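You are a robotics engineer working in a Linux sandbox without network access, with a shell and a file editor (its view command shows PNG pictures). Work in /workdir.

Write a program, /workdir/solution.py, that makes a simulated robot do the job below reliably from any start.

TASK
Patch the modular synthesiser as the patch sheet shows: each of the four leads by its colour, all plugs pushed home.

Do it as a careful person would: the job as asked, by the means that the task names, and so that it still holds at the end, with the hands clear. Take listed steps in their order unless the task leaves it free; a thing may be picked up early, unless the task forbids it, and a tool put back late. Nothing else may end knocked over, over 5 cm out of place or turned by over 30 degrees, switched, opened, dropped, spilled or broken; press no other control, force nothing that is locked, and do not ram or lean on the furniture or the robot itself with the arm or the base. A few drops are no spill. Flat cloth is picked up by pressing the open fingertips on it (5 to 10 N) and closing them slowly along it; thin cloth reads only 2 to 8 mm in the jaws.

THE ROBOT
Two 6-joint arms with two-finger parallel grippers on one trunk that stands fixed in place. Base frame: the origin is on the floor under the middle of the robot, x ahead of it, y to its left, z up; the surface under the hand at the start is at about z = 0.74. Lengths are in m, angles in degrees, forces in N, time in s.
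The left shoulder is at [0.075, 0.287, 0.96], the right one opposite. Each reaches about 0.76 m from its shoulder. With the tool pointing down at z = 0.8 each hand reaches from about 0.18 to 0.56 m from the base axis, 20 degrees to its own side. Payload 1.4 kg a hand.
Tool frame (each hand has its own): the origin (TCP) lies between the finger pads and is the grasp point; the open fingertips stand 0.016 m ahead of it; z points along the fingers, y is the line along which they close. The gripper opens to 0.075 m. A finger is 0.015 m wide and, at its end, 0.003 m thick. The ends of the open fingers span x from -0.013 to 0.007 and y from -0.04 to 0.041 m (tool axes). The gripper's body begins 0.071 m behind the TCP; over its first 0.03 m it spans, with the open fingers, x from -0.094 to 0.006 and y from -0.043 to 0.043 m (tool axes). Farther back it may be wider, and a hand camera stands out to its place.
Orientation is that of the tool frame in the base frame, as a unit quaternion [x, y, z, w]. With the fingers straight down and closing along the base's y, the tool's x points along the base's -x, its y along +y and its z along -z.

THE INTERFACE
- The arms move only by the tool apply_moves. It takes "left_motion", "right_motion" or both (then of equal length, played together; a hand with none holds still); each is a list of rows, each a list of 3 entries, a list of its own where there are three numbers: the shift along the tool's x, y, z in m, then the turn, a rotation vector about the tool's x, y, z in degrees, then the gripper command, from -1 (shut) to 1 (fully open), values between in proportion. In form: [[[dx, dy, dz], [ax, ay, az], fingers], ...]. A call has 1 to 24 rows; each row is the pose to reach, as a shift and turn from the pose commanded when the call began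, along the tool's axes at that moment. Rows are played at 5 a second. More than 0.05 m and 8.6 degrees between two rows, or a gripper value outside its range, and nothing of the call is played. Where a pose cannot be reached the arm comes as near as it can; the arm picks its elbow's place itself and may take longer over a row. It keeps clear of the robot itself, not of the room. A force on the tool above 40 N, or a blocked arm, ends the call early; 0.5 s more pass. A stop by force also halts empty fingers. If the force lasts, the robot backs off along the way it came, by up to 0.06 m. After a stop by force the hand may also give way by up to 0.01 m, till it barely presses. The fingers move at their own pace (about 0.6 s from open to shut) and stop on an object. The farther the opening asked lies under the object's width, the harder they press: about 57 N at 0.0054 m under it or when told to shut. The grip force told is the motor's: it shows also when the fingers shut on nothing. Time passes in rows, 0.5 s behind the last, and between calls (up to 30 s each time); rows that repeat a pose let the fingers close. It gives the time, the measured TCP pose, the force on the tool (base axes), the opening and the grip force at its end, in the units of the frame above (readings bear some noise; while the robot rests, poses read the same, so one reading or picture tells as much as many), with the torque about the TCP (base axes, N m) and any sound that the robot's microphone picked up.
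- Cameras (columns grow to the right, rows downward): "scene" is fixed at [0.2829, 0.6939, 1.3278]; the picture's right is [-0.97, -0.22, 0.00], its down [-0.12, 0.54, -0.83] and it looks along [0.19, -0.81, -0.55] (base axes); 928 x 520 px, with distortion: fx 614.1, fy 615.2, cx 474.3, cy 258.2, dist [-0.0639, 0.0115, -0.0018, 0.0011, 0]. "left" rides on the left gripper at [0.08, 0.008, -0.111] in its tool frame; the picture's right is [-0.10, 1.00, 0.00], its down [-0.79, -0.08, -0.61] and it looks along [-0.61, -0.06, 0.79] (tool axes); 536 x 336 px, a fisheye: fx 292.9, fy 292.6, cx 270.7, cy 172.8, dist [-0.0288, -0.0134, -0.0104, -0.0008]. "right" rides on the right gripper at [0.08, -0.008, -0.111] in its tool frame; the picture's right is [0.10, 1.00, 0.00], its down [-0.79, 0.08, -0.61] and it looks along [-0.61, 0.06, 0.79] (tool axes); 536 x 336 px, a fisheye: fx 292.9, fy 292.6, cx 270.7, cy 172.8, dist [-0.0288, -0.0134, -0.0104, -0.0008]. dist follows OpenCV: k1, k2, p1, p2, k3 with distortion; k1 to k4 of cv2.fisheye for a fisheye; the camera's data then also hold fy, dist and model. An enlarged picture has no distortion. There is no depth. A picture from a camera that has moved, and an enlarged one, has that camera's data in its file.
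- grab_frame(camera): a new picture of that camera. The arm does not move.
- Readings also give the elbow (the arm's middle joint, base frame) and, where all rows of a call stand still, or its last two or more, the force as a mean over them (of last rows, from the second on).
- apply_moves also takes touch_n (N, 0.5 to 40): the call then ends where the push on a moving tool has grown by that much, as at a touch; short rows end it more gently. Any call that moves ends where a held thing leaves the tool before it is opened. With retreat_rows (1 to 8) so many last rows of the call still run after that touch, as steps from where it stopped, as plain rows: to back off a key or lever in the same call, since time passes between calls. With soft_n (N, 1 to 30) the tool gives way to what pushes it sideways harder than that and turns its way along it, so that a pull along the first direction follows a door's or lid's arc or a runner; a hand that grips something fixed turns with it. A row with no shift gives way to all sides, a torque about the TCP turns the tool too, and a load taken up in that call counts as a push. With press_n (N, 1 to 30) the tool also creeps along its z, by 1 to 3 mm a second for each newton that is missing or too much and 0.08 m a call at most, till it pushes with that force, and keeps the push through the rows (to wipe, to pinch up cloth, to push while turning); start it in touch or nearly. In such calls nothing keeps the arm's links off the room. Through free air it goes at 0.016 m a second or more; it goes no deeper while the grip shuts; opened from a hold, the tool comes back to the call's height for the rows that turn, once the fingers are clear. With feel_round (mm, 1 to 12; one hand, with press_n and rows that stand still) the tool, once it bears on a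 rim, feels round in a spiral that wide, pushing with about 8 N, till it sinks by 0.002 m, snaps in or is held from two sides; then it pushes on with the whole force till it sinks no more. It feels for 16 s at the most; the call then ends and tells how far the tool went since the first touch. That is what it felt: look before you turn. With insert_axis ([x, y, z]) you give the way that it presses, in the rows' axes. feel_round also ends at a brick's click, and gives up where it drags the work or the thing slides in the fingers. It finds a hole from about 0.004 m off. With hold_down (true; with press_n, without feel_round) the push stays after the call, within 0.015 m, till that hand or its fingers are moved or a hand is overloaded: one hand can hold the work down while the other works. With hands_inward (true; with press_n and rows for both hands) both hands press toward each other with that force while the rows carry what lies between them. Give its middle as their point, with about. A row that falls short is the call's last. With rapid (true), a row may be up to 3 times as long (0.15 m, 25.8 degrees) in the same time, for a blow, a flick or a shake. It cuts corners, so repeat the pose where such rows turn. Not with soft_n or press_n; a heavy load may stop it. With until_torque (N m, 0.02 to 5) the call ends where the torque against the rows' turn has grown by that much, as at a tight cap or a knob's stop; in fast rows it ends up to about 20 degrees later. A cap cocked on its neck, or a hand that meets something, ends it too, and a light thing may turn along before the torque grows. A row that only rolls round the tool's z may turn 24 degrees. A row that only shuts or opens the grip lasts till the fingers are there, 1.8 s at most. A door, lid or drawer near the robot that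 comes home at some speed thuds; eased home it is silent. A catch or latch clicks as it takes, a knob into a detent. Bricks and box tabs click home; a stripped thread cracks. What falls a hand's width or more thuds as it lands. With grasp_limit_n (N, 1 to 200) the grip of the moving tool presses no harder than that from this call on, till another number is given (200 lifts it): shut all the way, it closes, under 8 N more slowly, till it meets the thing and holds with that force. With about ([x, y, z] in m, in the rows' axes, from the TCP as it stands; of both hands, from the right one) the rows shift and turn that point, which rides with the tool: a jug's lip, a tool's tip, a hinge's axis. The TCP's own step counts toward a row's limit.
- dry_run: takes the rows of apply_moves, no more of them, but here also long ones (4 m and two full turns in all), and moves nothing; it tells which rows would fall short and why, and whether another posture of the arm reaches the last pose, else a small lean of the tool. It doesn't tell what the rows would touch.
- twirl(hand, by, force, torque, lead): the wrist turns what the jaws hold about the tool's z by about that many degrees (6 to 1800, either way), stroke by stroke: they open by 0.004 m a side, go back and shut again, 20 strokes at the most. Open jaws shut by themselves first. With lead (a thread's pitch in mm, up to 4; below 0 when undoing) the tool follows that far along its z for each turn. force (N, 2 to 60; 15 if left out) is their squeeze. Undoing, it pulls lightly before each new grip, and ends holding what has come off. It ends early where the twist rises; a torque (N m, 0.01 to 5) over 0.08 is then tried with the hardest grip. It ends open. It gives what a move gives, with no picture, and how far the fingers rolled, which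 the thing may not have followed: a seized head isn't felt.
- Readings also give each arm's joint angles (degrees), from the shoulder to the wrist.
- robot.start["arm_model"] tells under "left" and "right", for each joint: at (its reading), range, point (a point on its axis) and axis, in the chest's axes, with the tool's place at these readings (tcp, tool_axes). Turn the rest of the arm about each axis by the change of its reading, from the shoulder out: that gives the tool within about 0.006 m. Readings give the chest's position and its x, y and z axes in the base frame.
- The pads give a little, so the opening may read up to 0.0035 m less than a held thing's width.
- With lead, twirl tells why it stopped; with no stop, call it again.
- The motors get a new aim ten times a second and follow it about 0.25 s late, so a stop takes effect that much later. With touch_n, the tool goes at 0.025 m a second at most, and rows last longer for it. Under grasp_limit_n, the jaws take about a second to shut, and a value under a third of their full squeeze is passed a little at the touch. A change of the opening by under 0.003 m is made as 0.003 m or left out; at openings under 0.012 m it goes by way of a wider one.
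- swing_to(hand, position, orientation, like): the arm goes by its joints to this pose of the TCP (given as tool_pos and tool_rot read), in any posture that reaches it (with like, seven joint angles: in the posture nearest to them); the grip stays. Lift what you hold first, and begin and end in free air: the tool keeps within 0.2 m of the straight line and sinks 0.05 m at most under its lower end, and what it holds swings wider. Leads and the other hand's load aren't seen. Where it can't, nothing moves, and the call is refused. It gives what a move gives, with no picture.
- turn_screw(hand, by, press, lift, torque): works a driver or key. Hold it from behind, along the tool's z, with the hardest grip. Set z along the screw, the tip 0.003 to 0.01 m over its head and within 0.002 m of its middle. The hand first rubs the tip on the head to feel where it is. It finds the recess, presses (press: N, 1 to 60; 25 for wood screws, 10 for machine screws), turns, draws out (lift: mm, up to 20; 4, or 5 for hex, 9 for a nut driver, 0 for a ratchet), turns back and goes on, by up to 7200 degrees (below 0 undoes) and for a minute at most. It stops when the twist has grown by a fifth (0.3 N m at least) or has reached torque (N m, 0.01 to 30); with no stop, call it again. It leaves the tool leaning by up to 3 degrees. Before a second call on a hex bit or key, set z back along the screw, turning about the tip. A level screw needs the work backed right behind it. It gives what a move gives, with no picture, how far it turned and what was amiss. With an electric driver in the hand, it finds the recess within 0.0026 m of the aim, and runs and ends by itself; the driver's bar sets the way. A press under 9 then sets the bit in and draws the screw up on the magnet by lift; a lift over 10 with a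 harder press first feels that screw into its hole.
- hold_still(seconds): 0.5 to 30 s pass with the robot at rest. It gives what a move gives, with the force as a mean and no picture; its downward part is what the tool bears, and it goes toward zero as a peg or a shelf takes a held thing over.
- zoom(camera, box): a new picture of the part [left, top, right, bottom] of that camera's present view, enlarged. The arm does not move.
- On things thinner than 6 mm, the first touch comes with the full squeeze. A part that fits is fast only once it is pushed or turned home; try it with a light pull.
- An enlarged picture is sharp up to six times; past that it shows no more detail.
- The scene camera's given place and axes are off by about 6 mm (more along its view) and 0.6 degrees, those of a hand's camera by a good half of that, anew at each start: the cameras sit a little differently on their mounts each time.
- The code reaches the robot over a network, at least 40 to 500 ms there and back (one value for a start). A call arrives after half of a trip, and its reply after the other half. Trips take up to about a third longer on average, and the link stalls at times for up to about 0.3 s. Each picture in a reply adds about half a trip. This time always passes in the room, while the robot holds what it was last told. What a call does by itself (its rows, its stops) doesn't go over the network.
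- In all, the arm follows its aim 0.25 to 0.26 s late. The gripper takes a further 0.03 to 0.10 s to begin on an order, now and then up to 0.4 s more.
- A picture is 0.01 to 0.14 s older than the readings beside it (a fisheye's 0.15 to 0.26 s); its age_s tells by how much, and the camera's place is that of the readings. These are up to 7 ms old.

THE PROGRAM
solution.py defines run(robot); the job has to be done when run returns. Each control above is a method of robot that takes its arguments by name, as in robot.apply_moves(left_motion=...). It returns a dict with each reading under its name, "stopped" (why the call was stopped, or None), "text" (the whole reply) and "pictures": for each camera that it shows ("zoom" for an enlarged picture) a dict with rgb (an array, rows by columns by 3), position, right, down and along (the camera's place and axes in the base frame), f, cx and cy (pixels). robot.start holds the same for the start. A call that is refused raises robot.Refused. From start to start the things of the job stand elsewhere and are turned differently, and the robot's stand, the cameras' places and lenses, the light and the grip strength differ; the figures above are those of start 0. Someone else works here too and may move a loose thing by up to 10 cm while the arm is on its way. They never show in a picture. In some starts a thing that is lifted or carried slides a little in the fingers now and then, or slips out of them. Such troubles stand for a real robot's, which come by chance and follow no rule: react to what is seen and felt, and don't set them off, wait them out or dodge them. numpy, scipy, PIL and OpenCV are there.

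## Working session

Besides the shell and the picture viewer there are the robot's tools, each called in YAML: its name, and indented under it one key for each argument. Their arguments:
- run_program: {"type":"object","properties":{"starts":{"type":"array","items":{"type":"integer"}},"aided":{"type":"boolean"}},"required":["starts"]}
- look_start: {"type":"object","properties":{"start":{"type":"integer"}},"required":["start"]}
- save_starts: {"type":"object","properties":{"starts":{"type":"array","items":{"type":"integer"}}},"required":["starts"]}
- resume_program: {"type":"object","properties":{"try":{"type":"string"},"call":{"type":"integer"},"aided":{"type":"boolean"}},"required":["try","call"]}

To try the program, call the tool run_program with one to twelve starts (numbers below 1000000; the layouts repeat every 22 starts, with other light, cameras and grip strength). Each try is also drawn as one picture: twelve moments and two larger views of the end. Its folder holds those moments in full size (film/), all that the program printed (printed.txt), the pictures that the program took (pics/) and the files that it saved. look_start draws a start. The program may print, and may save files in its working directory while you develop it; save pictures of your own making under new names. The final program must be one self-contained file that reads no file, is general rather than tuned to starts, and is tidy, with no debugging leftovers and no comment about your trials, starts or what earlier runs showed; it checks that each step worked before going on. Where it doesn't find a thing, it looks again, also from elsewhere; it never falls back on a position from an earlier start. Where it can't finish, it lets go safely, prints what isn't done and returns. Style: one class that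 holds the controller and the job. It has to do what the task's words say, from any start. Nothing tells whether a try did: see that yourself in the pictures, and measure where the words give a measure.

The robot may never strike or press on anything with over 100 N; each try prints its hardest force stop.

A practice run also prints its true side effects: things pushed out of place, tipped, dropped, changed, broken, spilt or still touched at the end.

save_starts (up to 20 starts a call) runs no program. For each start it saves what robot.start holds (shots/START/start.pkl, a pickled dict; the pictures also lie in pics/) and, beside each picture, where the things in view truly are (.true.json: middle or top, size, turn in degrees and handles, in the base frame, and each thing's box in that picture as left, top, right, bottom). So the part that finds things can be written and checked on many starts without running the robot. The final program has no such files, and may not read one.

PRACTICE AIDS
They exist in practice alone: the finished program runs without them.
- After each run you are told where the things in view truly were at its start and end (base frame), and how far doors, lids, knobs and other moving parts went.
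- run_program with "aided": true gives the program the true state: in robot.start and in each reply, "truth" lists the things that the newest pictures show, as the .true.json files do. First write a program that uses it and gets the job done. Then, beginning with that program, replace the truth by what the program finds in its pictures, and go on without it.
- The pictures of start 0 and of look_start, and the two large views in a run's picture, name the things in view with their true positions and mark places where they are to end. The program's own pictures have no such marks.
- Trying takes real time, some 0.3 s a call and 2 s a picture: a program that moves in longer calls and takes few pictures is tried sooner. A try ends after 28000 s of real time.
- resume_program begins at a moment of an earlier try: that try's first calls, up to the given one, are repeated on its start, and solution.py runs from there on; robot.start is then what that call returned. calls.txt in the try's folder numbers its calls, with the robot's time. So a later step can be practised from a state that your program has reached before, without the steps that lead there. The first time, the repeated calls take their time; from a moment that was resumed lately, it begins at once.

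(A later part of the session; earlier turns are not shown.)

```bash
cd /workdir && ls && cat build.sh && wc -l src/*.py devlog.py && cat src/0_head.py src/a_geom.py
```

```text
__pycache__
build.sh
cal.pkl
dev.py
devlog.py
e1.py
e2.py
e3.py
ed.py
kin.py
lay.py
mont.py
ms.py
pics
rect.py
runs
rv.py
shots
solution.py
src
start0
t1.py
t10.py
t11.py
t12.py
t13.py
t14.py
t15.py
t16.py
t17.py
t18.py
t19.py
t2.py
t20.py
t21.py
t22.py
t23.py
t3.py
t4.py
t5.py
t6.py
t7.py
t8.py
t8b.py
t9.py
tc.py
tr.sh
tt.sh
tv.py
view
x1.py
x2.py
#!/bin/bash
# ./build.sh [final | experiment.py]
cd /workdir; cat src/[0a-z]_*.py > solution.py
[ "$1" = final ] || cat devlog.py $1 >> solution.py
python -m py_compile solution.py && wc -l solution.py
   57 src/0_head.py
   60 src/a_geom.py
  215 src/b_panel.py
  164 src/c_plugs.py
  113 src/d_arms.py
  549 src/e_job.py
   92 devlog.py
 1250 total
from types import SimpleNamespace

import cv2
import numpy as np
from numpy.linalg import inv, norm
from scipy import ndimage
from scipy.optimize import least_squares
from scipy.spatial.transform import Rotation

TABLE_Z = 0.74
PANEL_Z = 0.798
PANEL_DEPTH = 0.13
MODULE_WIDTH = 0.06
KNOB_X = 0.0225
RING_RADIUS = 0.00525
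JACKS = {name: np.array([x, y, 0.0]) for name, x, y in [
    ("OSCILLATOR RAMP", -0.012, 0.135), ("OSCILLATOR PULSE", -0.012, 0.105), ("OSCILLATOR PITCH", -0.045, 0.12),
    ("FILTER IN", -0.012, 0.075), ("FILTER OUT", -0.012, 0.045), ("FILTER CUTOFF", -0.045, 0.06),
    ("WAVE SINE", -0.012, 0.015), ("WAVE STEP", -0.012, -0.015),
    ("ENVELOPE GATE", -0.012, -0.045), ("ENVELOPE OUT", -0.012, -0.075),
    ("AMPLIFIER IN", -0.012, -0.105), ("AMPLIFIER OUT", -0.012, -0.135), ("AMPLIFIER LEVEL", -0.045, -0.12)]}
MODULE_COLOURS = np.array([[180, 191, 203], [70, 73, 82], [143, 184, 206], [197, 197, 168], [74, 85, 100]], float)
RING_COLOUR = np.array([122, 134, 146.])
SCREW_COLOUR = np.array([178, 187, 198.])
CASE_COLOUR = np.array([30, 33, 35.])
CHEEK_COLOUR = np.array([150, 110, 90.])
PAPER_COLOUR = np.array([210, 213, 205.])



COLOURS = ("red", "blue", "yellow", "green")
PIN_LENGTH = 0.014
BARREL_LENGTH = 0.026
BARREL_RADIUS = 0.0051
# A plug's outline. Sides: distance from the barrel's face, radius, taper. Rims: distance, radius, offset, facing.
PLUG_SIDES = np.array([[along, BARREL_RADIUS, 0] for along in np.linspace(0.002, 0.0245, 16)]
                      + [[0.0006, 0.00485, -0.4], [0.0275, 0.0034, 0], [0.0287, 0.0034, 0], [0.031, 0.003, 0]])
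PLUG_RIMS = np.array([[0, 0.00455, side, -1] for side in np.linspace(0.0021, 0.0039, 6)]
                     + [[0.026, 0.0047, side, 1] for side in (0.0038, 0.004, 0.0042)])

MAP_CORNER, MAP_CELL, MAP_SHAPE = np.array([0.15, -0.5, TABLE_Z + 0.002]), 0.004, (110, 250)

SIDES = {"left": 1, "right": -1}
OTHER = {"left": "right", "right": "left"}
STIFFNESS = np.array([80, 80, 80, 10, 10, 10.])
GREATEST_LAG = 0.205
FULL_WIDTH = 0.075
PICK_WIDTH = 0.03
CAGE_WIDTH = 0.0135
FINGERTIP = 0.016
GRIP_PLACE = 0.011
PICK_PITCH = -30
BENCH_EDGE, BENCH_TOP = 0.17, 0.87
WIDE_BOX = [100, 0, 436, 336]
FINGER_BOX = [165, 60, 375, 270]
PANEL_BOX = [150, 0, 390, 240]
PLUG_BOX = [210, 90, 330, 210]
# ---------------------------------------------------------------- geometry

def frame(position=(0, 0, 0), rotation=np.eye(3)):
    """The 4 x 4 pose of a position and a rotation matrix."""
    pose = np.eye(4)
    pose[:3, :3], pose[:3, 3] = rotation, position
    return pose


def turn(vector):
    """The rotation matrix of a rotation vector in radians."""
    return cv2.Rodrigues(np.array(vector, float))[0]


def turn_vector(rotation):
    return Rotation.from_matrix(rotation).as_rotvec()


def flat_frame(position, heading):
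    """A level frame whose x axis has this heading in degrees."""
    return frame(position, turn([0, 0, np.radians(heading)]))


def heading_of(pose):
    return np.degrees(np.arctan2(pose[1, 0], pose[0, 0]))


def shifted(pose, shift):
    return frame(pose[:3, 3] + shift, pose[:3, :3])


def nudged(pose, step, centre):
    """The pose shifted by step[:3] and turned by step[3:] about a centre, in its parent's axes."""
    rotation = turn(step[3:])
    return frame(centre + rotation @ (pose[:3, 3] - centre) + step[:3], rotation @ pose[:3, :3])


def offset(pose, other, centre):
    """The step that nudges the other pose onto this one."""
    change = pose @ inv(other)
    return np.r_[placed(change, centre) - centre, turn_vector(change[:3, :3])]


def placed(pose, points):
    return np.asarray(points) @ pose[:3, :3].T + pose[:3, 3]


def unit(vectors):
    return vectors / (norm(vectors, axis=-1, keepdims=True) + 1e-12)


def grid(*axes):
    return np.stack(np.meshgrid(*axes, indexing="ij"), -1).reshape(-1, len(axes))




def levelled(panel):
    """A measured pose of the panel, set level at its known height."""
    return flat_frame([*panel[:2, 3], PANEL_Z], heading_of(panel))
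```

```bash
cd /workdir && cat src/b_panel.py src/c_plugs.py
```

```text
# ---------------------------------------------------------------- pictures

def camera_pose(picture):
    axes = np.transpose([picture["right"], picture["down"], picture["along"]])
    return frame(picture["position"], Rotation.from_matrix(axes).as_matrix())


def project(view, points):
    """The pixels of points given in the camera's frame."""
    return points[..., :2] / np.maximum(points[..., 2:], 1e-3) * view.f + view.centre


def sample(image, pixels):
    """The image at an array of pixels, and which of them lie inside it."""
    flat = pixels.reshape(-1, 2).T[::-1]
    layers = [ndimage.map_coordinates(layer, flat, order=1, cval=np.nan) for layer in np.atleast_3d(image).transpose(2, 0, 1)]
    values = np.stack(layers, -1).reshape(*pixels.shape[:-1], len(layers))
    return np.nan_to_num(values), ~np.isnan(values[..., 0])


def opponents(rgb, colour_gain):
    """Brightness and two colour differences of an array of colours."""
    red, green, blue = np.moveaxis(np.asarray(rgb, np.float32), -1, 0)
    return np.stack([(red + green + blue) / 3, colour_gain * (red - blue), colour_gain * (green - (red + blue) / 2)], -1)


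def fit_outline(view, pose, outline, find_edges, reaches, spread):
    """Move a pose in the camera's frame till its outline lies on the picture's edges.

    outline(pose) gives points and outward directions in the camera's frame, find_edges gives each point's
    distance to its edge in pixels (nan where there is none), and spread is how far the first pose may be off
    along and about its own axes. Returns the pose and which points found their edge.
    """
    first = pose
    axes = np.kron(np.eye(2), first[:3, :3])
    prior = np.diag(1 / np.asarray(spread)) @ axes.T
    for reach in reaches:
        points, outward = outline(pose)
        pixels = project(view, points)
        along = project(view, points + 1e-5 * np.cross(outward[0], outward[1])) - pixels
        normals = unit(along[:, ::-1] * [1, -1])
        normals *= np.sign(np.sum(normals * (project(view, points + 1e-5 * outward[0]) - pixels), 1, keepdims=True))
        gaps = find_edges(pixels, normals, reach)
        seen = ~np.isnan(gaps)
        if seen.sum() < 12:
            return pose, np.zeros(len(gaps), bool)
        targets = (pixels + normals * np.nan_to_num(gaps)[:, None])[seen]

        def misses(trial):
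            return np.sum((project(view, outline(trial)[0][seen]) - targets) * normals[seen], 1)

        for scale in np.geomspace(reach / 2, max(reach / 8, reaches[-1] / 4), 4):
            centre = first[:3, 3]
            miss = misses(pose)
            slopes = np.stack([misses(nudged(pose, step, centre)) - miss for step in 1e-6 * np.eye(6)], 1) / 1e-6
            weights = 1 / (1 + (miss / scale) ** 2) / (3 * scale)
            rows = np.vstack([slopes * weights[:, None], prior])
            wanted = -np.r_[miss * weights, prior @ offset(pose, first, centre)]
            pose = nudged(pose, np.linalg.lstsq(rows, wanted, rcond=None)[0], centre)
    seen[seen] = np.abs(misses(pose)) < reaches[-1] / 2
    return pose, seen


def step_edges(view, pixels, normals, reach, steps, least):
    """How far along each normal the picture shows the expected colour step; nan where it shows none."""
    half = int(np.ceil(reach))
    span = np.arange(-half - 2, half + 3.0)
    side = normals[:, ::-1] * [1, -1]
    lines = pixels[:, None] + span[:, None] * normals[:, None]
    profile, inside = sample(view.rgb, np.stack([lines + k * side[:, None] for k in (-1, 0, 1)]))
    profile = opponents(profile.mean(0), 2)
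    change = profile[:, 2:] - profile[:, :-2]
    expected = opponents(steps, 2)
    size = norm(expected, axis=1)
    response = np.sum(change * unit(expected)[:, None], 2)
    likeness = response / (norm(change, axis=2) + 1e-6)
    rating = np.minimum(response / size[:, None], 0.8) * (likeness > 0.8) * (1 - 0.4 * (span[1:-1] / (half + 1)) ** 2)
    peaks = (response[:, 1:-1] >= response[:, :-2]) & (response[:, 1:-1] >= response[:, 2:])
    best = np.argmax(rating[:, 1:-1] * peaks, 1) + 1
    each = np.arange(len(best))
    before, at, after = (response[each, best + k] for k in (-1, 0, 1))
    gaps = span[best + 1] + 0.5 * (after - before) / np.maximum(2 * at - before - after, 1e-6)
    clear = sample(view.clear, pixels)[0][:, 0] > 0.5
    good = inside.all((0, 2)) & clear & peaks[each, best - 1] & (rating[each, best] > least)
    return np.where(good, gaps, np.nan)


# ---------------------------------------------------------------- the panel, and its drawing on the patch sheet

def module_colour(y):
    return MODULE_COLOURS[np.clip(((0.15 - np.asarray(y)) / MODULE_WIDTH).astype(int), 0, 4)]


def panel_edges(solid):
    """Points on the panel's printed edges, the directions across them, and the colour steps that way."""
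    points, across, steps = [], [], []
    for x, y in grid(np.linspace(-0.062, 0.062, 32), [-0.09, -0.03, 0.03, 0.09]):
        points.append([x, y, 0])
        across.append([0, 1, 0])
        steps.append(module_colour(y + 0.01) - module_colour(y - 0.01))
    for y in np.arange(-0.1475, 0.15, 0.005):
        for x in [-PANEL_DEPTH / 2] if solid else [-PANEL_DEPTH / 2, PANEL_DEPTH / 2]:
            points.append([x, y, 0])
            across.append([np.sign(x), 0, 0])
            steps.append((CASE_COLOUR if solid else PAPER_COLOUR) - module_colour(y))
    discs = [(place, RING_RADIUS, RING_COLOUR, 20) for place in JACKS.values()]
    discs += [([x, y + side, 0], 0.0025, SCREW_COLOUR, 8) for x, y, side in grid([-0.0612, 0.0612], [0.06, -0.12], [-0.022, 0.022])]
    for place, radius, colour, count in discs:
        for angle in np.arange(count) * 2 * np.pi / count:
            across.append([np.cos(angle), np.sin(angle), 0])
            points.append(place + radius * np.array(across[-1]))
            steps.append(module_colour(place[1]) - colour)
    return np.array(points), np.array(across, float), np.array(steps, float)


def panel_patches(solid):
    """Points on and around the panel with their colours, for a rough match."""
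    ys = (0.06 * np.arange(-2, 3)[:, None] + [-0.023, -0.008, 0.008, 0.023]).ravel()
    top = grid([-0.057, -0.035, -0.003, 0.005, 0.04], ys, [0])
    parts = [(top, module_colour(top[:, 1]))]
    knobs = grid([KNOB_X - 0.004, KNOB_X + 0.004], (0.06 * np.arange(-2, 3)[:, None] + [-0.004, 0.004]).ravel(), [0])
    if solid:
        parts += [(grid([-0.065], ys, [-0.008, -0.04]), CASE_COLOUR),
                  (grid(np.linspace(-0.06, 0.06, 6), [-0.157, 0.157], [0.002]), CHEEK_COLOUR)]
    else:
        parts += [(knobs, CASE_COLOUR), (grid([-0.069, 0.069], ys, [0]), PAPER_COLOUR)]
    return np.vstack([p for p, _ in parts]), np.vstack([np.broadcast_to(c, p.shape) for p, c in parts])


def likeness_to_panel(view, poses, solid):
    """How well the picture's colours match the panel at each of many poses in the camera's frame."""
    points, colours = panel_patches(solid)
    model = opponents(colours, 2.5)
    image = opponents(cv2.GaussianBlur(view.rgb, (0, 0), 2), 2.5)
    scores = []
    for chunk in np.array_split(poses, len(poses) // 1000 + 1):
        pixels = project(view, points @ chunk[:, :3, :3].transpose(0, 2, 1) + chunk[:, None, :3, 3])
        kept = np.clip(pixels, 0, np.array(image.shape[1::-1]) - 1)
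        column, row = np.moveaxis(np.rint(kept).astype(int), -1, 0)
        weight = ((kept == pixels).all(-1) * view.clear[row, column])[..., None]
        count = weight.sum(1, keepdims=True) + 1e-6
        found, wanted = ((values - (values * weight).sum(1, keepdims=True) / count) * weight for values in (image[row, column], model))
        match = (found * wanted).sum((1, 2)) / np.sqrt(((found ** 2).sum((1, 2)) + 1e3) * ((wanted ** 2).sum((1, 2)) + 1e3))
        scores.append(match * np.minimum(count[:, 0, 0] / len(points), 0.7) ** 0.25)
    return np.concatenate(scores)


def scattered(pose, spread, count, random):
    """Poses strewn about one: shifted along its own axes, and turned about the camera."""
    poses = np.tile(pose, (count, 1, 1))
    steps = random.normal(size=(count, 9)) * np.repeat(spread, 3)
    steps[0] = 0
    own, seen = (Rotation.from_rotvec(steps[:, k:k + 3]).as_matrix() for k in (3, 6))
    poses[:, :3, :3] = seen @ pose[:3, :3] @ own
    poses[:, :3, 3] = (seen @ (pose[:3, 3] + steps[:, :3])[..., None])[..., 0]
    return poses


def fit_panel(view, pose, solid, reaches):
    """The panel's exact pose in the camera's frame from a near one, with the number of jack rings that confirm it."""
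    points, across, steps = panel_edges(solid)

    def outline(trial):
        return placed(trial, points), (across @ trial[:3, :3].T, trial[:3, 2])

    def find_edges(pixels, normals, reach):
        ring = np.arange(len(points)) >= len(points) - 20 * len(JACKS) - 64
        gaps = step_edges(view, pixels, normals, reach, steps, 0.15)
        return np.where(ring & (reach > 8), np.nan, gaps)

    pose, seen = fit_outline(view, pose, outline, find_edges, reaches, [0.02] * 3 + [0.1] * 3)
    rings = seen[-20 * len(JACKS) - 64:-64].reshape(-1, 20).sum(1)
    return pose, int((rings >= 10).sum()), int(seen.sum())


def match_panel(view, guesses, solid, doubt=1.0):
    """The panel's pose in the camera's frame, sought about the likeliest of the guesses; None if it isn't seen."""
    random = np.random.default_rng(0)
    scores = likeness_to_panel(view, guesses, solid)
    best, best_count = None, 0
    for _ in range(4):
        pose = guesses[np.argmax(scores)]
        scores = np.where(norm(guesses[:, :3, 3] - pose[:3, 3], axis=1) < 0.03, -1, scores)
        for scale in doubt * np.array([1, 1, 0.6, 0.4, 0.25, 0.15]):
            poses = scattered(pose, scale * np.array([0.005, 0.025, 0.03]), 600, random)
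            pose = poses[np.argmax(likeness_to_panel(view, poses, solid))]
        pose, rings, count = fit_panel(view, pose, solid, (16, 12, 8, 5, 3, 2))
        if (rings >= 3 or count >= 250) and count > best_count:
            best, best_count = pose, count
        if rings >= 5 or count >= 300:
            break
    return best


def read_sheet(view, drawing):
    """The two jacks that the sheet's drawing marks with each colour; None unless all of them show."""
    places = np.array(list(JACKS.values()))
    dots = places[:, None] + grid(*[[-0.003, 0, 0.003]] * 2, [0])
    colours = sample(view.rgb, project(view, placed(drawing, dots)))[0]
    patch = {colour: [name for name, share in zip(JACKS, (tint_of(colours, colour) > 0.4).mean(1)) if share > 0.7]
             for colour in COLOURS}
    return patch if all(len(names) == 2 for names in patch.values()) else None


def hand_mask(view, width):
    """1 where a hand camera's picture is not covered by its own gripper."""
    clear = np.ones(view.rgb.shape[:2], np.float32)
    finger = np.array([[0.008, -0.002, 0.018], [-0.014, -0.002, 0.018], [0.008, 0.005, 0.018], [0.008, -0.002, -0.07],
                       [0.008, 0.034, -0.06], [-0.094, -0.002, -0.07], [-0.094, 0.02, -0.07]]) + [0, width / 2, 0]
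    for part in (finger, finger * [1, -1, 1], grid([0.012, -0.094], [-0.06, 0.06], [-0.068, -0.12])):
        pixels = project(view, placed(view.tool, part))
        cv2.fillConvexPoly(clear, cv2.convexHull(np.clip(pixels, -9999, 9999).astype(np.int32)), 0)
    return clear




# ---------------------------------------------------------------- the fingers

def finger_edges(width):
    """Points on the outline of the two fingertips as their camera sees them, the directions out of it and across both."""
    outer = [[0.005, 0.00333 + 0.178 * (FINGERTIP - z), z, 0, 1, 0.178, 1, 0, 0] for z in np.linspace(0.001, 0.015, 20)]
    inner = [[x, 0, FINGERTIP, 0, -1, 0, 0, 0, 1] for x in np.linspace(-0.005, 0.004, 16)]
    end = [[0.006, y, FINGERTIP + 0.0003, 0, 0, 1, 1, 0, 0] for y in np.linspace(0.0012, 0.002, 4)]
    one = np.array(outer + inner + end) + np.eye(9)[1] * width / 2
    return np.split(np.vstack([one, one * np.tile([1, -1, 1], 3)]), 3, axis=1)


def fit_fingers(view, width):
    """The tool's pose in its camera's frame, from the open fingertips; None if they don't stand out."""
    points, outward, across = finger_edges(width)
    grey = cv2.GaussianBlur(view.rgb.mean(2), (0, 0), 1.5)
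    shifts = grid(*[np.arange(-0.012, 0.0121, 0.0005)] * 2, [-0.006, -0.003, 0, 0.003, 0.006])
    inside, outside = (sample(grey, project(view, placed(view.tool, points + gap * outward) + shifts[:, None]))[0][..., 0]
                       for gap in (-0.0007, 0.0007))
    best = shifts[np.argmax(np.clip((outside - inside) / (outside + inside + 10), -0.1, 0.15).sum(1))]

    def outline(trial):
        return placed(trial, points), (outward @ trial[:3, :3].T, across @ trial[:3, :3].T)

    def find_edges(pixels, normals, reach):
        return falling_edges(-np.log(grey + 10), pixels, normals, reach, 0.06)

    pose, seen = fit_outline(view, shifted(view.tool, best), outline, find_edges, (6, 4, 3, 2), [0.01] * 3 + [0.015] * 3)
    return pose if seen.mean() > 0.7 else None


# ---------------------------------------------------------------- the plugs

def tint_of(rgb, colour):
    """About 1 where a picture has a lead's colour, and under a half elsewhere."""
    red, green, blue = np.moveaxis((rgb + 3) / (rgb.sum(-1, keepdims=True) + 9), -1, 0)
    if colour == "red":
        return (red - green - 0.03) / 0.34
    if colour == "yellow":
        return (np.minimum(red, green) - blue - 0.09) / 0.2
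    if colour == "green":
        return (green - np.maximum(red + 0.075, blue)) / 0.19
    return (blue - green) / 0.28


def falling_edges(field, pixels, normals, reach, least):
    """How far along each normal a field falls most steeply; nan where it hardly falls."""
    half = int(np.ceil(reach))
    span = np.arange(-half - 2, half + 3.0)
    lines = pixels[:, None] + span[:, None] * normals[:, None]
    profile, inside = sample(field, np.stack([lines + k * normals[:, None, ::-1] * [1, -1] for k in (-1, 0, 1)]))
    profile = profile.mean(0)[..., 0]
    fall = profile[:, :-2] - profile[:, 2:]
    best = np.argmax(fall[:, 1:-1], 1) + 1
    before, at, after = (fall[np.arange(len(best)), best + k] for k in (-1, 0, 1))
    gaps = span[best + 1] + 0.5 * (after - before) / np.maximum(2 * at - before - after, 1e-6)
    return np.where(inside.all((0, 2)) & (at > least) & (at >= np.maximum(before, after)), gaps, np.nan)


def on_table(view, pixels, height):
    """Where the rays through these pixels come down to a height over the table."""
    rays = np.c_[(pixels - view.centre) / view.f, np.ones(len(pixels))] @ view.pose[:3, :3].T
    reach = (view.pose[2, 3] - TABLE_Z - height) / np.maximum(-rays[:, 2:], 1e-3)
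    return view.pose[:3, 3] + reach * rays


def plug_outline(pose):
    """A plug's coloured outline as a camera at the origin sees it. The pose's x runs from the barrel's face to the cable."""
    axis, face = pose[:3, 0], pose[:3, 3]
    toward = unit((face @ axis) * axis - face)
    sideways = np.cross(axis, toward)
    along, radius, slope = np.tile(PLUG_SIDES, (2, 1)).T[..., None]
    cosine = np.clip((slope * (face @ axis + along) + radius) / -(face @ toward), -0.95, 0.95)
    radial = cosine * toward + np.sqrt(1 - cosine ** 2) * np.repeat([1, -1], len(PLUG_SIDES))[:, None] * sideways
    normals = unit(radial + slope * axis)
    points = face + along * axis + radius * radial
    rim_along, rim_radius, rim_side, rim_way = np.vstack([PLUG_RIMS, PLUG_RIMS * [1, 1, -1, 1]]).T[..., None]
    near = np.sign(rim_way * (face @ axis + rim_along))
    rim_radial = rim_side / rim_radius * sideways + near * np.sqrt(1 - (rim_side / rim_radius) ** 2) * toward
    return (np.vstack([points, face + rim_along * axis + rim_radius * rim_radial]),
            (np.vstack([normals, rim_way * axis]), np.vstack([points, rim_radial])))


def fit_plug(view, tint, pose, spread):
    """A plug's exact pose in the camera's frame from a near one, and the share of its outline that confirms it."""
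    slides = np.linspace(-2.5, 2.5, 41)[:, None, None] * spread[0] * np.array([1, 0, 0])
    barrel, before = (sample(np.clip(tint, 0, 0.7), project(view, placed(pose, grid(stretch, [-0.002, 0, 0.002], [0]) + slides)))[0].mean((1, 2))
                      for stretch in (np.linspace(0.001, 0.008, 8), np.linspace(-0.008, -0.001, 8)))
    pose = pose @ frame(slides[np.argmax(barrel - before - 2 * np.abs(slides[:, 0, 0])), 0])
    field = tint * view.rgb.sum(2)
    level = np.median(sample(field, project(view, placed(pose, grid(np.linspace(0.003, 0.023, 9), [0], [0]))))[0])

    def find_edges(pixels, normals, reach):
        return falling_edges(field, pixels, normals, reach, 0.08 * max(level, 40))

    reaches = np.maximum(np.array([0.003, 0.0015, 0.0008, 0.0005]) * view.f / pose[2, 3], 3)
    pose, seen = fit_outline(view, pose, plug_outline, find_edges, reaches, spread)
    return pose, seen.mean()


def lying_plugs(view, colour):
    """The poses, in the base frame, of the plugs of a colour that lie on the table in a view; the clearest first."""
    tint = tint_of(view.rgb, colour)
    marked = np.clip(2 * tint - 0.5, 0, 1) * view.clear
    cells = on_table(view, np.argwhere(marked > 0.5)[:, ::-1], BARREL_RADIUS)
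    cells = np.unique(np.round(cells[(np.abs(cells[:, :2] - [0.38, 0]) < [0.25, 0.6]).all(1)] / 0.002), axis=0) * 0.002
    cells[:, 2] = TABLE_Z + BARREL_RADIUS

    def marks(points):
        return sample(marked, project(view, placed(inv(view.pose), points)))[0][..., 0]

    cells = cells[marks(cells[:, None] + grid(*[[-0.0025, 0, 0.0025]] * 2, [0])).mean(1) > 0.75][:2000]
    parts = [(grid(np.linspace(-0.011, 0.011, 6), [-0.0033, 0, 0.0033], [0]), 1.0),
             (grid(np.linspace(-0.010, 0.010, 4), [-0.0085, 0.0085], [0]), -0.6),
             (grid([-0.016, -0.02], [-0.003, 0, 0.003], [0]), -0.5),
             (grid([0.016, 0.02, 0.024], [0], [0]), 0.3),
             (grid([0.017, 0.021], [-0.0055, 0.0055], [0]), -0.3)]
    headings = np.arange(0, 360, 10)
    scores = np.array([sum(weight * marks(cells[:, None] + placed(flat_frame(0, heading), points)).mean(1)
                           for points, weight in parts) for heading in headings])
    plugs = []
    while scores.size and scores.max() > 0.9:
        heading, cell = np.unravel_index(np.argmax(scores), scores.shape)
        scores[:, norm(cells - cells[cell], axis=1) < 0.011] = 0
        guess = inv(view.pose) @ flat_frame(cells[cell], headings[heading]) @ frame([-BARREL_LENGTH / 2, 0, 0])
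        pose, share = fit_plug(view, tint, guess, [0.003, 0.01, 0.006, 1e-4, 0.15, 0.3])
        whole = sample(view.clear, project(view, placed(pose, [[-0.008, 0, 0], [0.036, 0, 0]])))[0].min() > 0.5
        pose = view.pose @ pose
        if share > 0.7 and whole and all(norm(middle_of(pose) - middle_of(other)) > 0.008 for other in plugs):
            plugs.append(pose)
    return plugs


def middle_of(plug):
    return placed(plug, [BARREL_LENGTH / 2, 0, 0])


def clutter_map(views, colour):
    """For each cell of the table map: 0 where the views show bare table or this lead, up to 1 where something else lies."""
    cells = grid(*(np.arange(count) * MAP_CELL for count in MAP_SHAPE), [0]) + MAP_CORNER
    seen, bare, taken = np.zeros((3, len(cells)), bool)
    for view in views:
        pixels = project(view, placed(inv(view.pose), cells))
        shown = sample(view.clear, pixels)[0][:, 0] > 0.5
        rgb = sample(cv2.GaussianBlur(view.rgb, (0, 0), 2), pixels)[0]
        middle = shown & (np.abs(cells[:, :2] - [0.33, 0]) < [0.07, 0.2]).all(1)
        if middle.sum() < 100:
            continue
        ratio = np.log((rgb + 5) / (np.median(rgb[middle], 0) + 5))
        leads = {name: sample(cv2.dilate(tint_of(view.rgb, name), np.ones((7, 7))), pixels)[0][:, 0] > 0.55 for name in COLOURS}
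        bare |= shown & (leads.pop(colour) | (np.ptp(ratio, axis=1) < 0.13) & (np.abs(ratio.mean(1)) < 0.6))
        taken |= shown & np.any(list(leads.values()), 0)
        seen |= shown
    other = ndimage.binary_opening((seen & ~bare).reshape(MAP_SHAPE), np.ones((3, 3)))
    return np.maximum(other | taken.reshape(MAP_SHAPE), 0.2 * ~seen.reshape(MAP_SHAPE))


def clutter_about(clutter, plug):
    """How much lies where tilted fingers go down on a plug at this pose."""
    room = grid(np.arange(-0.028, 0.09, MAP_CELL), np.arange(-0.028, 0.03, MAP_CELL), [0])
    weights = np.where(room[:, 0] < 0.05, 1, 0.3) * np.where(np.abs(room[:, 1]) < 0.021, 1, 0.3)
    cells = np.clip(np.rint((placed(plug, room) - MAP_CORNER)[:, :2] / MAP_CELL).astype(int), 0, np.array(MAP_SHAPE) - 1)
    return weights @ clutter[cells[:, 0], cells[:, 1]]
```

```bash
cd /workdir && cat src/d_arms.py devlog.py ed.py tc.py
```

```text
# ---------------------------------------------------------------- the arms

def tool_pose(position, yaw, pitch, roll=0):
    """A tool pose. With no yaw and pitch the fingers point down; a pitch above 0 points them away from the robot."""
    return frame(position, Rotation.from_euler("ZYX", [yaw, -pitch, roll], degrees=True).as_matrix() * [-1, 1, -1])


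def tool_angles(pose):
    return Rotation.from_matrix(pose[:3, :3] * [-1, 1, -1]).as_euler("ZYX", degrees=True) * [1, -1, 1]


def way_between(first, last, count):
    """So many evenly spaced tool poses after the first, up to the last."""
    ends = [np.r_[pose[:3, 3], tool_angles(pose)] for pose in (first, last)]
    return [tool_pose(row[:3], *row[3:]) for row in np.linspace(*ends, count + 1)[1:]]


def rows_between(first, last, pace):
    yaw, pitch, roll = np.abs(tool_angles(last) - tool_angles(first))
    return int(max(norm(last[:3, 3] - first[:3, 3]) / pace, (np.hypot(yaw, pitch) + roll) / 7)) + 1


def arm_chain(model, chest):
    """An arm's moving joints in the base frame."""
    used = norm(model["axis"], axis=1) > 0.5
    tool = frame(model["tcp"], Rotation.from_matrix(np.transpose(model["tool_axes"])).as_matrix())
    return SimpleNamespace(used=used, at=np.radians(model["at"])[used], limits=np.radians(model["range"])[used].T, tool=chest @ tool,
                           points=placed(chest, model["point"])[used], axes=unit(np.array(model["axis"])[used]) @ chest[:3, :3].T)


def forward(arm, angles):
    """The tool's pose at these joint angles, and how it moves with each of them."""
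    pose, points, axes = np.eye(4), [], []
    for point, axis, angle in zip(arm.points, arm.axes, angles - arm.at):
        points.append(placed(pose, point))
        axes.append(pose[:3, :3] @ axis)
        rotation = turn(axis * angle)
        pose = pose @ frame(point - rotation @ point, rotation)
    pose = pose @ arm.tool
    return pose, np.hstack([np.cross(axes, pose[:3, 3] - points), axes]).T


def solve(arm, goal):
    """The joint angles that put the tool at a pose, whatever their limits."""
    angles = arm.at
    for _ in range(25):
        pose, slopes = forward(arm, angles)
        miss = offset(goal, pose, pose[:3, 3])
        if norm(miss) < 1e-5:
            break
        step = slopes.T @ np.linalg.solve(slopes @ slopes.T + 1e-5 * np.eye(6), miss)
        angles = angles + step * min(1, 0.5 / np.abs(step).max())
    return angles


def joint_change(arm, angles, change):
    """How the tool is carried when the joints turn on from these angles."""
    return forward(arm, angles + change)[0] @ inv(forward(arm, angles)[0])


def within_limits(arm, angles):
    return (angles > arm.limits[0] + 0.03).all() and (angles < arm.limits[1] - 0.03).all()


def eased(arm, pose):
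    """The pose, with the fingers pitched away from the robot as far as the wrist's stop demands."""
    yaw, pitch, roll = tool_angles(pose)
    for tilt in range(0, 30, 2):
        trial = tool_pose(pose[:3, 3], yaw, pitch + tilt, roll)
        if solve(arm, trial)[3] < arm.limits[1, 3] - 0.025:
            return trial
    return pose


def hand_points(arm, angles):
    """Points that outline a hand: fingers, body, camera, and the wrist with its motor."""
    pose, slopes = forward(arm, angles)
    fingers = np.linspace(grid([-0.007, 0.006], [-0.02, 0.02], [FINGERTIP]), grid([-0.094, 0.006], [-0.04, 0.04], [-0.07]), 7)
    hand = np.vstack([fingers.reshape(-1, 3), grid([-0.094, -0.044, 0.006], [-0.055, 0, 0.055], [-0.075, -0.11]),
                      grid([0.066, 0.094], [-0.022, 0.022], [-0.1, -0.13]), grid([-0.075, -0.013], [-0.02, 0.02], [-0.16, -0.2])])
    across, along = slopes[3:, 3:5].T
    motor = [0.031 * (np.cos(angle) * across + np.sin(angle) * np.cross(along, across)) - distance * along
             for angle, distance in grid(np.radians(np.arange(0, 360, 30)), [0.05, 0.072, 0.093])]
    return np.vstack([placed(pose, hand), placed(pose, [-0.044, 0, -0.166]) + motor])


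def pinch_pose(plug, yaw, pitch, along):
    """The tool pose whose fingertips rest on the table either side of a lying plug, so far along its barrel."""
    place = placed(plug, [along, 0, 0])
    place[2] = ground_of(plug) + 0.0063 * abs(np.sin(np.radians(pitch)))
    return tool_pose(place, (yaw + 180) % 360 - 180, pitch) @ frame([0, 0, -FINGERTIP])


def ground_of(plug):
    """The height of the lowest point of a lying plug's barrel."""
    return placed(plug, [[0, 0, 0], [BARREL_LENGTH, 0, 0]])[:, 2].min() - BARREL_RADIUS


def fingertip_height(tool):
    return placed(tool, [[0.006, 0, FINGERTIP], [-0.0065, 0, FINGERTIP]])[:, 2].min()


def centred(tool, plug):
    """The pose in the tool's frame that a lying plug takes when fingers that rest on the table shut on it."""
    plug = inv(tool) @ raised(plug, fingertip_height(tool) - ground_of(plug))
    axis, side = unit(plug[:3, 0] * [1, 0, 1]), np.array([0, np.sign(plug[1, 1]), 0])
    return frame(middle_of(plug) * [1, 0, 1] - axis * BARREL_LENGTH / 2, np.transpose([axis, side, np.cross(axis, side)]))


def raised(pose, height):
    return shifted(pose, [0, 0, height])


# ================================================================ development logging (not in the final file)
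import time as _time, pickle as _pickle, functools as _ft, traceback as _tb
np.set_printoptions(suppress=True, linewidth=220, precision=1)
_LOG = open("trace.txt", "w"); _VIEWS = []; _S = SimpleNamespace(n=0, depth=0, truth={}, t0=_time.time())
def _p(*a):
    print("%3d" % _S.n, " " * _S.depth, *a, file=_LOG, flush=True)
def _fmt(v):
    if isinstance(v, np.ndarray) and v.shape == (4, 4): return "<%s h%.0f>" % (v[:3, 3] * 1e3, heading_of(v))
    if isinstance(v, np.ndarray): return str(v * 1e3) if v.size < 7 else "arr"
    if isinstance(v, (list, tuple)): return "[" + ",".join(_fmt(k) for k in v[:4]) + "]"
    if isinstance(v, float): return "%.4f" % v
    if isinstance(v, (str, bool, int, np.bool_)) or v is None: return str(v)
    return getattr(v, "__name__", "_")
class _Robot:
    def __init__(s, r): s.r = r; s.start = r.start; s.Refused = r.Refused
    def __getattr__(s, name):
        def call(**kw):
            if hasattr(_S, "job"): _STATES[_S.n] = _pickle.dumps({k: v for k, v in vars(_S.job).items() if k not in ("robot", "reading")})
            _S.n += 1; t = _time.time(); m = getattr(s.r, name)(**kw)
            if m.get("truth") is not None: _S.truth = m["truth"]
            if name == "dry_run" and "short" in m["text"]: _p("dry", m["text"][:200])
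            if name == "apply_moves":
                hs = [h for h in SIDES if h + "_motion" in kw]
                extra = [l for l in m["text"].split("\n") if not l.startswith(("time", "left_", "right_", "chest", "left joints", "right joints"))]
                _p("mv", "t%.0f r%.1f" % (m["time"], _time.time() - t), len(kw[hs[0] + "_motion"]), *["%s %s %s F%s w%.1f g%.0f" % (h[0], np.array(m[h + "_tool_pos"]) * 1e3,
                   tool_angles(frame(0, Rotation.from_quat(m[h + "_tool_rot"]).as_matrix())), np.array(m[h + "_force"]), m[h + "_width"] * 1e3, m[h + "_finger_force"]) for h in hs], m["stopped"] or "", extra or "")
            return m
        return call
def _wrap(name, after=None):
    f = getattr(Patcher, name)
    @_ft.wraps(f)
    def g(self, *a, **k):
        if after is None: _p(">", name, *map(_fmt, a))
        _S.depth += 1
        try: r = f(self, *a, **k)
        except Exception as e:
            _S.depth -= 1; _p("!", name, repr(e)); raise
        _S.depth -= 1
        if after: after(self, r, *a)
        elif r is not None: _p("<", name, _fmt(r))
        return r
    setattr(Patcher, name, g)
def _true_plug(colour, near):
    c = [t for t in _S.truth if t["name"] == colour + " patch plug"]
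    return min(c, key=lambda t: norm(t["centre"] - near)) if c else None
def _look(self, v, hand, box):
    _VIEWS.append(dict(n=_S.n, hand=hand, f=v.f, centre=v.centre, pose=v.pose, tool=v.tool, width=self.reading[hand + "_width"], held=self.held.get(hand), panel=self.panel, truth=_S.truth, colour=getattr(_S, "colour", None)))
def _held(self, hand):
    H = self.held[hand]
    return "tip in tool %s axis %.1f %.1f" % (placed(H, [-PIN_LENGTH, 0, 0]) * 1e3, np.degrees(np.arctan2(-H[2, 0], -H[0, 0])), np.degrees(np.arcsin(H[1, 0])))
def _inspect(self, r, hand, colour, *a):
    _S.colour = colour; _p("inspect", r, _held(self, hand))
def _sight(self, r, hand, *a):
    out = ""
    if hand in self.held:
        out = "pitch %.1f " % np.degrees(np.arcsin((inv(self.panel) @ self.pose(hand) @ self.held[hand])[0, 0])) + "tip %s" % (self.tip(hand) * 1e3)
        cen = placed(self.pose(hand) @ self.held[hand], [0.01, 0, 0]); t = _true_plug(getattr(_S, "colour", ""), cen)
        if t: out += " true plug %s tilt %s" % (np.array(t["centre"]) * 1e3, t["tilt"])
    _p("sight", r, _fmt(self.panel), out)
def _near(self, r, hand, colour, *a):
    t = r is not None and _true_plug(colour, middle_of(r))
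    _p("plug_near", _fmt(r), "err %s %.0f tilt %.1f true %.0f" % ((placed(r, [0.01, 0, 0]) - t["centre"]) * 1e3, (heading_of(r) - t["yaw"] + 90) % 360 - 180, np.degrees(np.arcsin(r[2, 0])), 90 - t["tilt"]) if t else "")
def _explain(self, r, s):
    _p("explain", r, len(s), {h: np.degrees(e) for h, e in self.joint_error.items()}, {h: (self.mount[h][:3, 3] - self.told_mount[h][:3, 3]) * 1e3 for h in SIDES}, _fmt(self.panel))
_LAG = []
def _lag(self, r, commands, *a):
    for h in commands:
        _LAG.append(dict(n=_S.n, hand=h, cmd=solve(self.arms[h], self.command[h]), read=solve(self.arms[h], self.read_pose(h)), angles=self.angles(h), force=self.reading[h + "_force"],
                         stopped=self.reading["stopped"], path=[solve(self.arms[h], c) for c in commands[h]], held=h in self.held, tip=self.tip(h) if h in self.held else None))
    for h in commands:
        if h in self.held and -0.025 < self.tip(h)[2] < -0.002 and self.tip(h)[0] > -0.065:
            t = _true_plug(getattr(_S, "colour", ""), self.pose(h)[:3, 3]); _p("   tip", self.tip(h) * 1e3, t and (np.array(t["centre"]) * 1e3, t["tilt"]))
_wrap("play", _lag)
_wrap("look", _look); _wrap("inspect", _inspect); _wrap("sight_panel", _sight); _wrap("plug_near", _near); _wrap("explain", _explain)
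for _n in [n for n in vars(Patcher) if not n.startswith("_") and n not in ("look inspect sight_panel plug_near explain read_pose angles correction pose as_command reaches play move adjust grip station park first_grasp free_hands track_panel plugging_grasp carrying_grasp upright tip run make_way rows allows waiting bear".split())]: _wrap(_n)
_STATES = {}
_init = Patcher.__init__
def _init2(self, robot):
    _S.job = self; _init(self, robot)
Patcher.__init__ = _init2
def restore(robot, name, n):
    """the job as it stood after call n of a run"""
    job = Patcher.__new__(Patcher); vars(job).update(_pickle.loads(_pickle.load(open("/workdir/runs/%s/states.pkl" % name, "rb"))[n]))
    job.robot = robot; _S.n = n; _S.job = job; job.reading = robot.hold_still(seconds=0.5); return job
_run = run
def run(robot):
    try: globals().get("experiment", _run)(_Robot(robot))
    except Exception as e: _p(_tb.format_exc()[-600:] if not isinstance(e, RuntimeError) else ""); print("FAILED", repr(e))
    finally:
        _pickle.dump(_VIEWS, open("views.pkl", "wb")); _pickle.dump(_LAG, open("lag.pkl", "wb")); _pickle.dump(_STATES, open("states.pkl", "wb")); print("calls", _S.n, "real %.0f" % (_time.time() - _S.t0))
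import glob
def sub(old,new,count=1):
    hits=[f for f in glob.glob('/workdir/src/*.py')+['/workdir/devlog.py'] if old in open(f).read()]
    assert len(hits)==1,(hits,old)
    s=open(hits[0]).read(); assert s.count(old)==count,(s.count(old),old)
    open(hits[0],'w').write(s.replace(old,new))
def method(name,new):
    """replace a whole function or method"""
    import re
    for f in glob.glob('/workdir/src/*.py'):
        s=open(f).read()
        m=re.search(r'^( *)def %s\(.*?(?=^\1def |^\1# ---|^def |^class |^# ---|\Z)'%name,s,re.S|re.M)
        if m:
            gap=m.group(0)[len(m.group(0).rstrip('\n')):]
            open(f,'w').write(s[:m.start()]+(new.strip('\n')+gap if new.strip() else '')+s[m.end():]); return
    assert 0,name
# compact trace: tc.py RUN pattern|number [lines]
import sys,re,glob
d=sorted(glob.glob(f'/workdir/runs/{sys.argv[1]}*'))[-1]; L=open(d+'/trace.txt').read().split('\n')
a=sys.argv[2]; i=next(i for i,l in enumerate(L) if (l.split()[:1] and l.split()[0].isdigit() and int(l.split()[0])>=int(a) if a.isdigit() else re.search(a,l)))
out=[]
for l in L[i:]:
    l=re.sub(r' +',' ',l).replace('[ ','[').replace(' ]',']').replace('hand out of reach, approached as far as the arm can','OOR').strip()
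    l=re.sub(r"'stops so far: \d+',? ?",'',l).replace('[]','').replace('. ',' ').replace('.]',']')
    l=re.sub(r'mv t\d+ r[\d.]+ ','',l); l=re.sub(r'sight True <[^>]*>','S',l).replace('true plug ','T').replace('array','').replace(' tip in tool','')
    l=l.replace('the arm would meet the other arm','ARM').replace('hand would fall short','short')
    if ' dry ' in l: l=l[:70]
    if re.match(r'\d+ tip ',l) and out: out[-1]=re.sub(r' [lr] \[[^\]]*\]','',out[-1],count=1)+' '+l.split(' ',1)[1].replace(',',''); continue
    out.append(l[:220])
print('\n'.join(out[:int(sys.argv[3]) if len(sys.argv)>3 else 999]))
```

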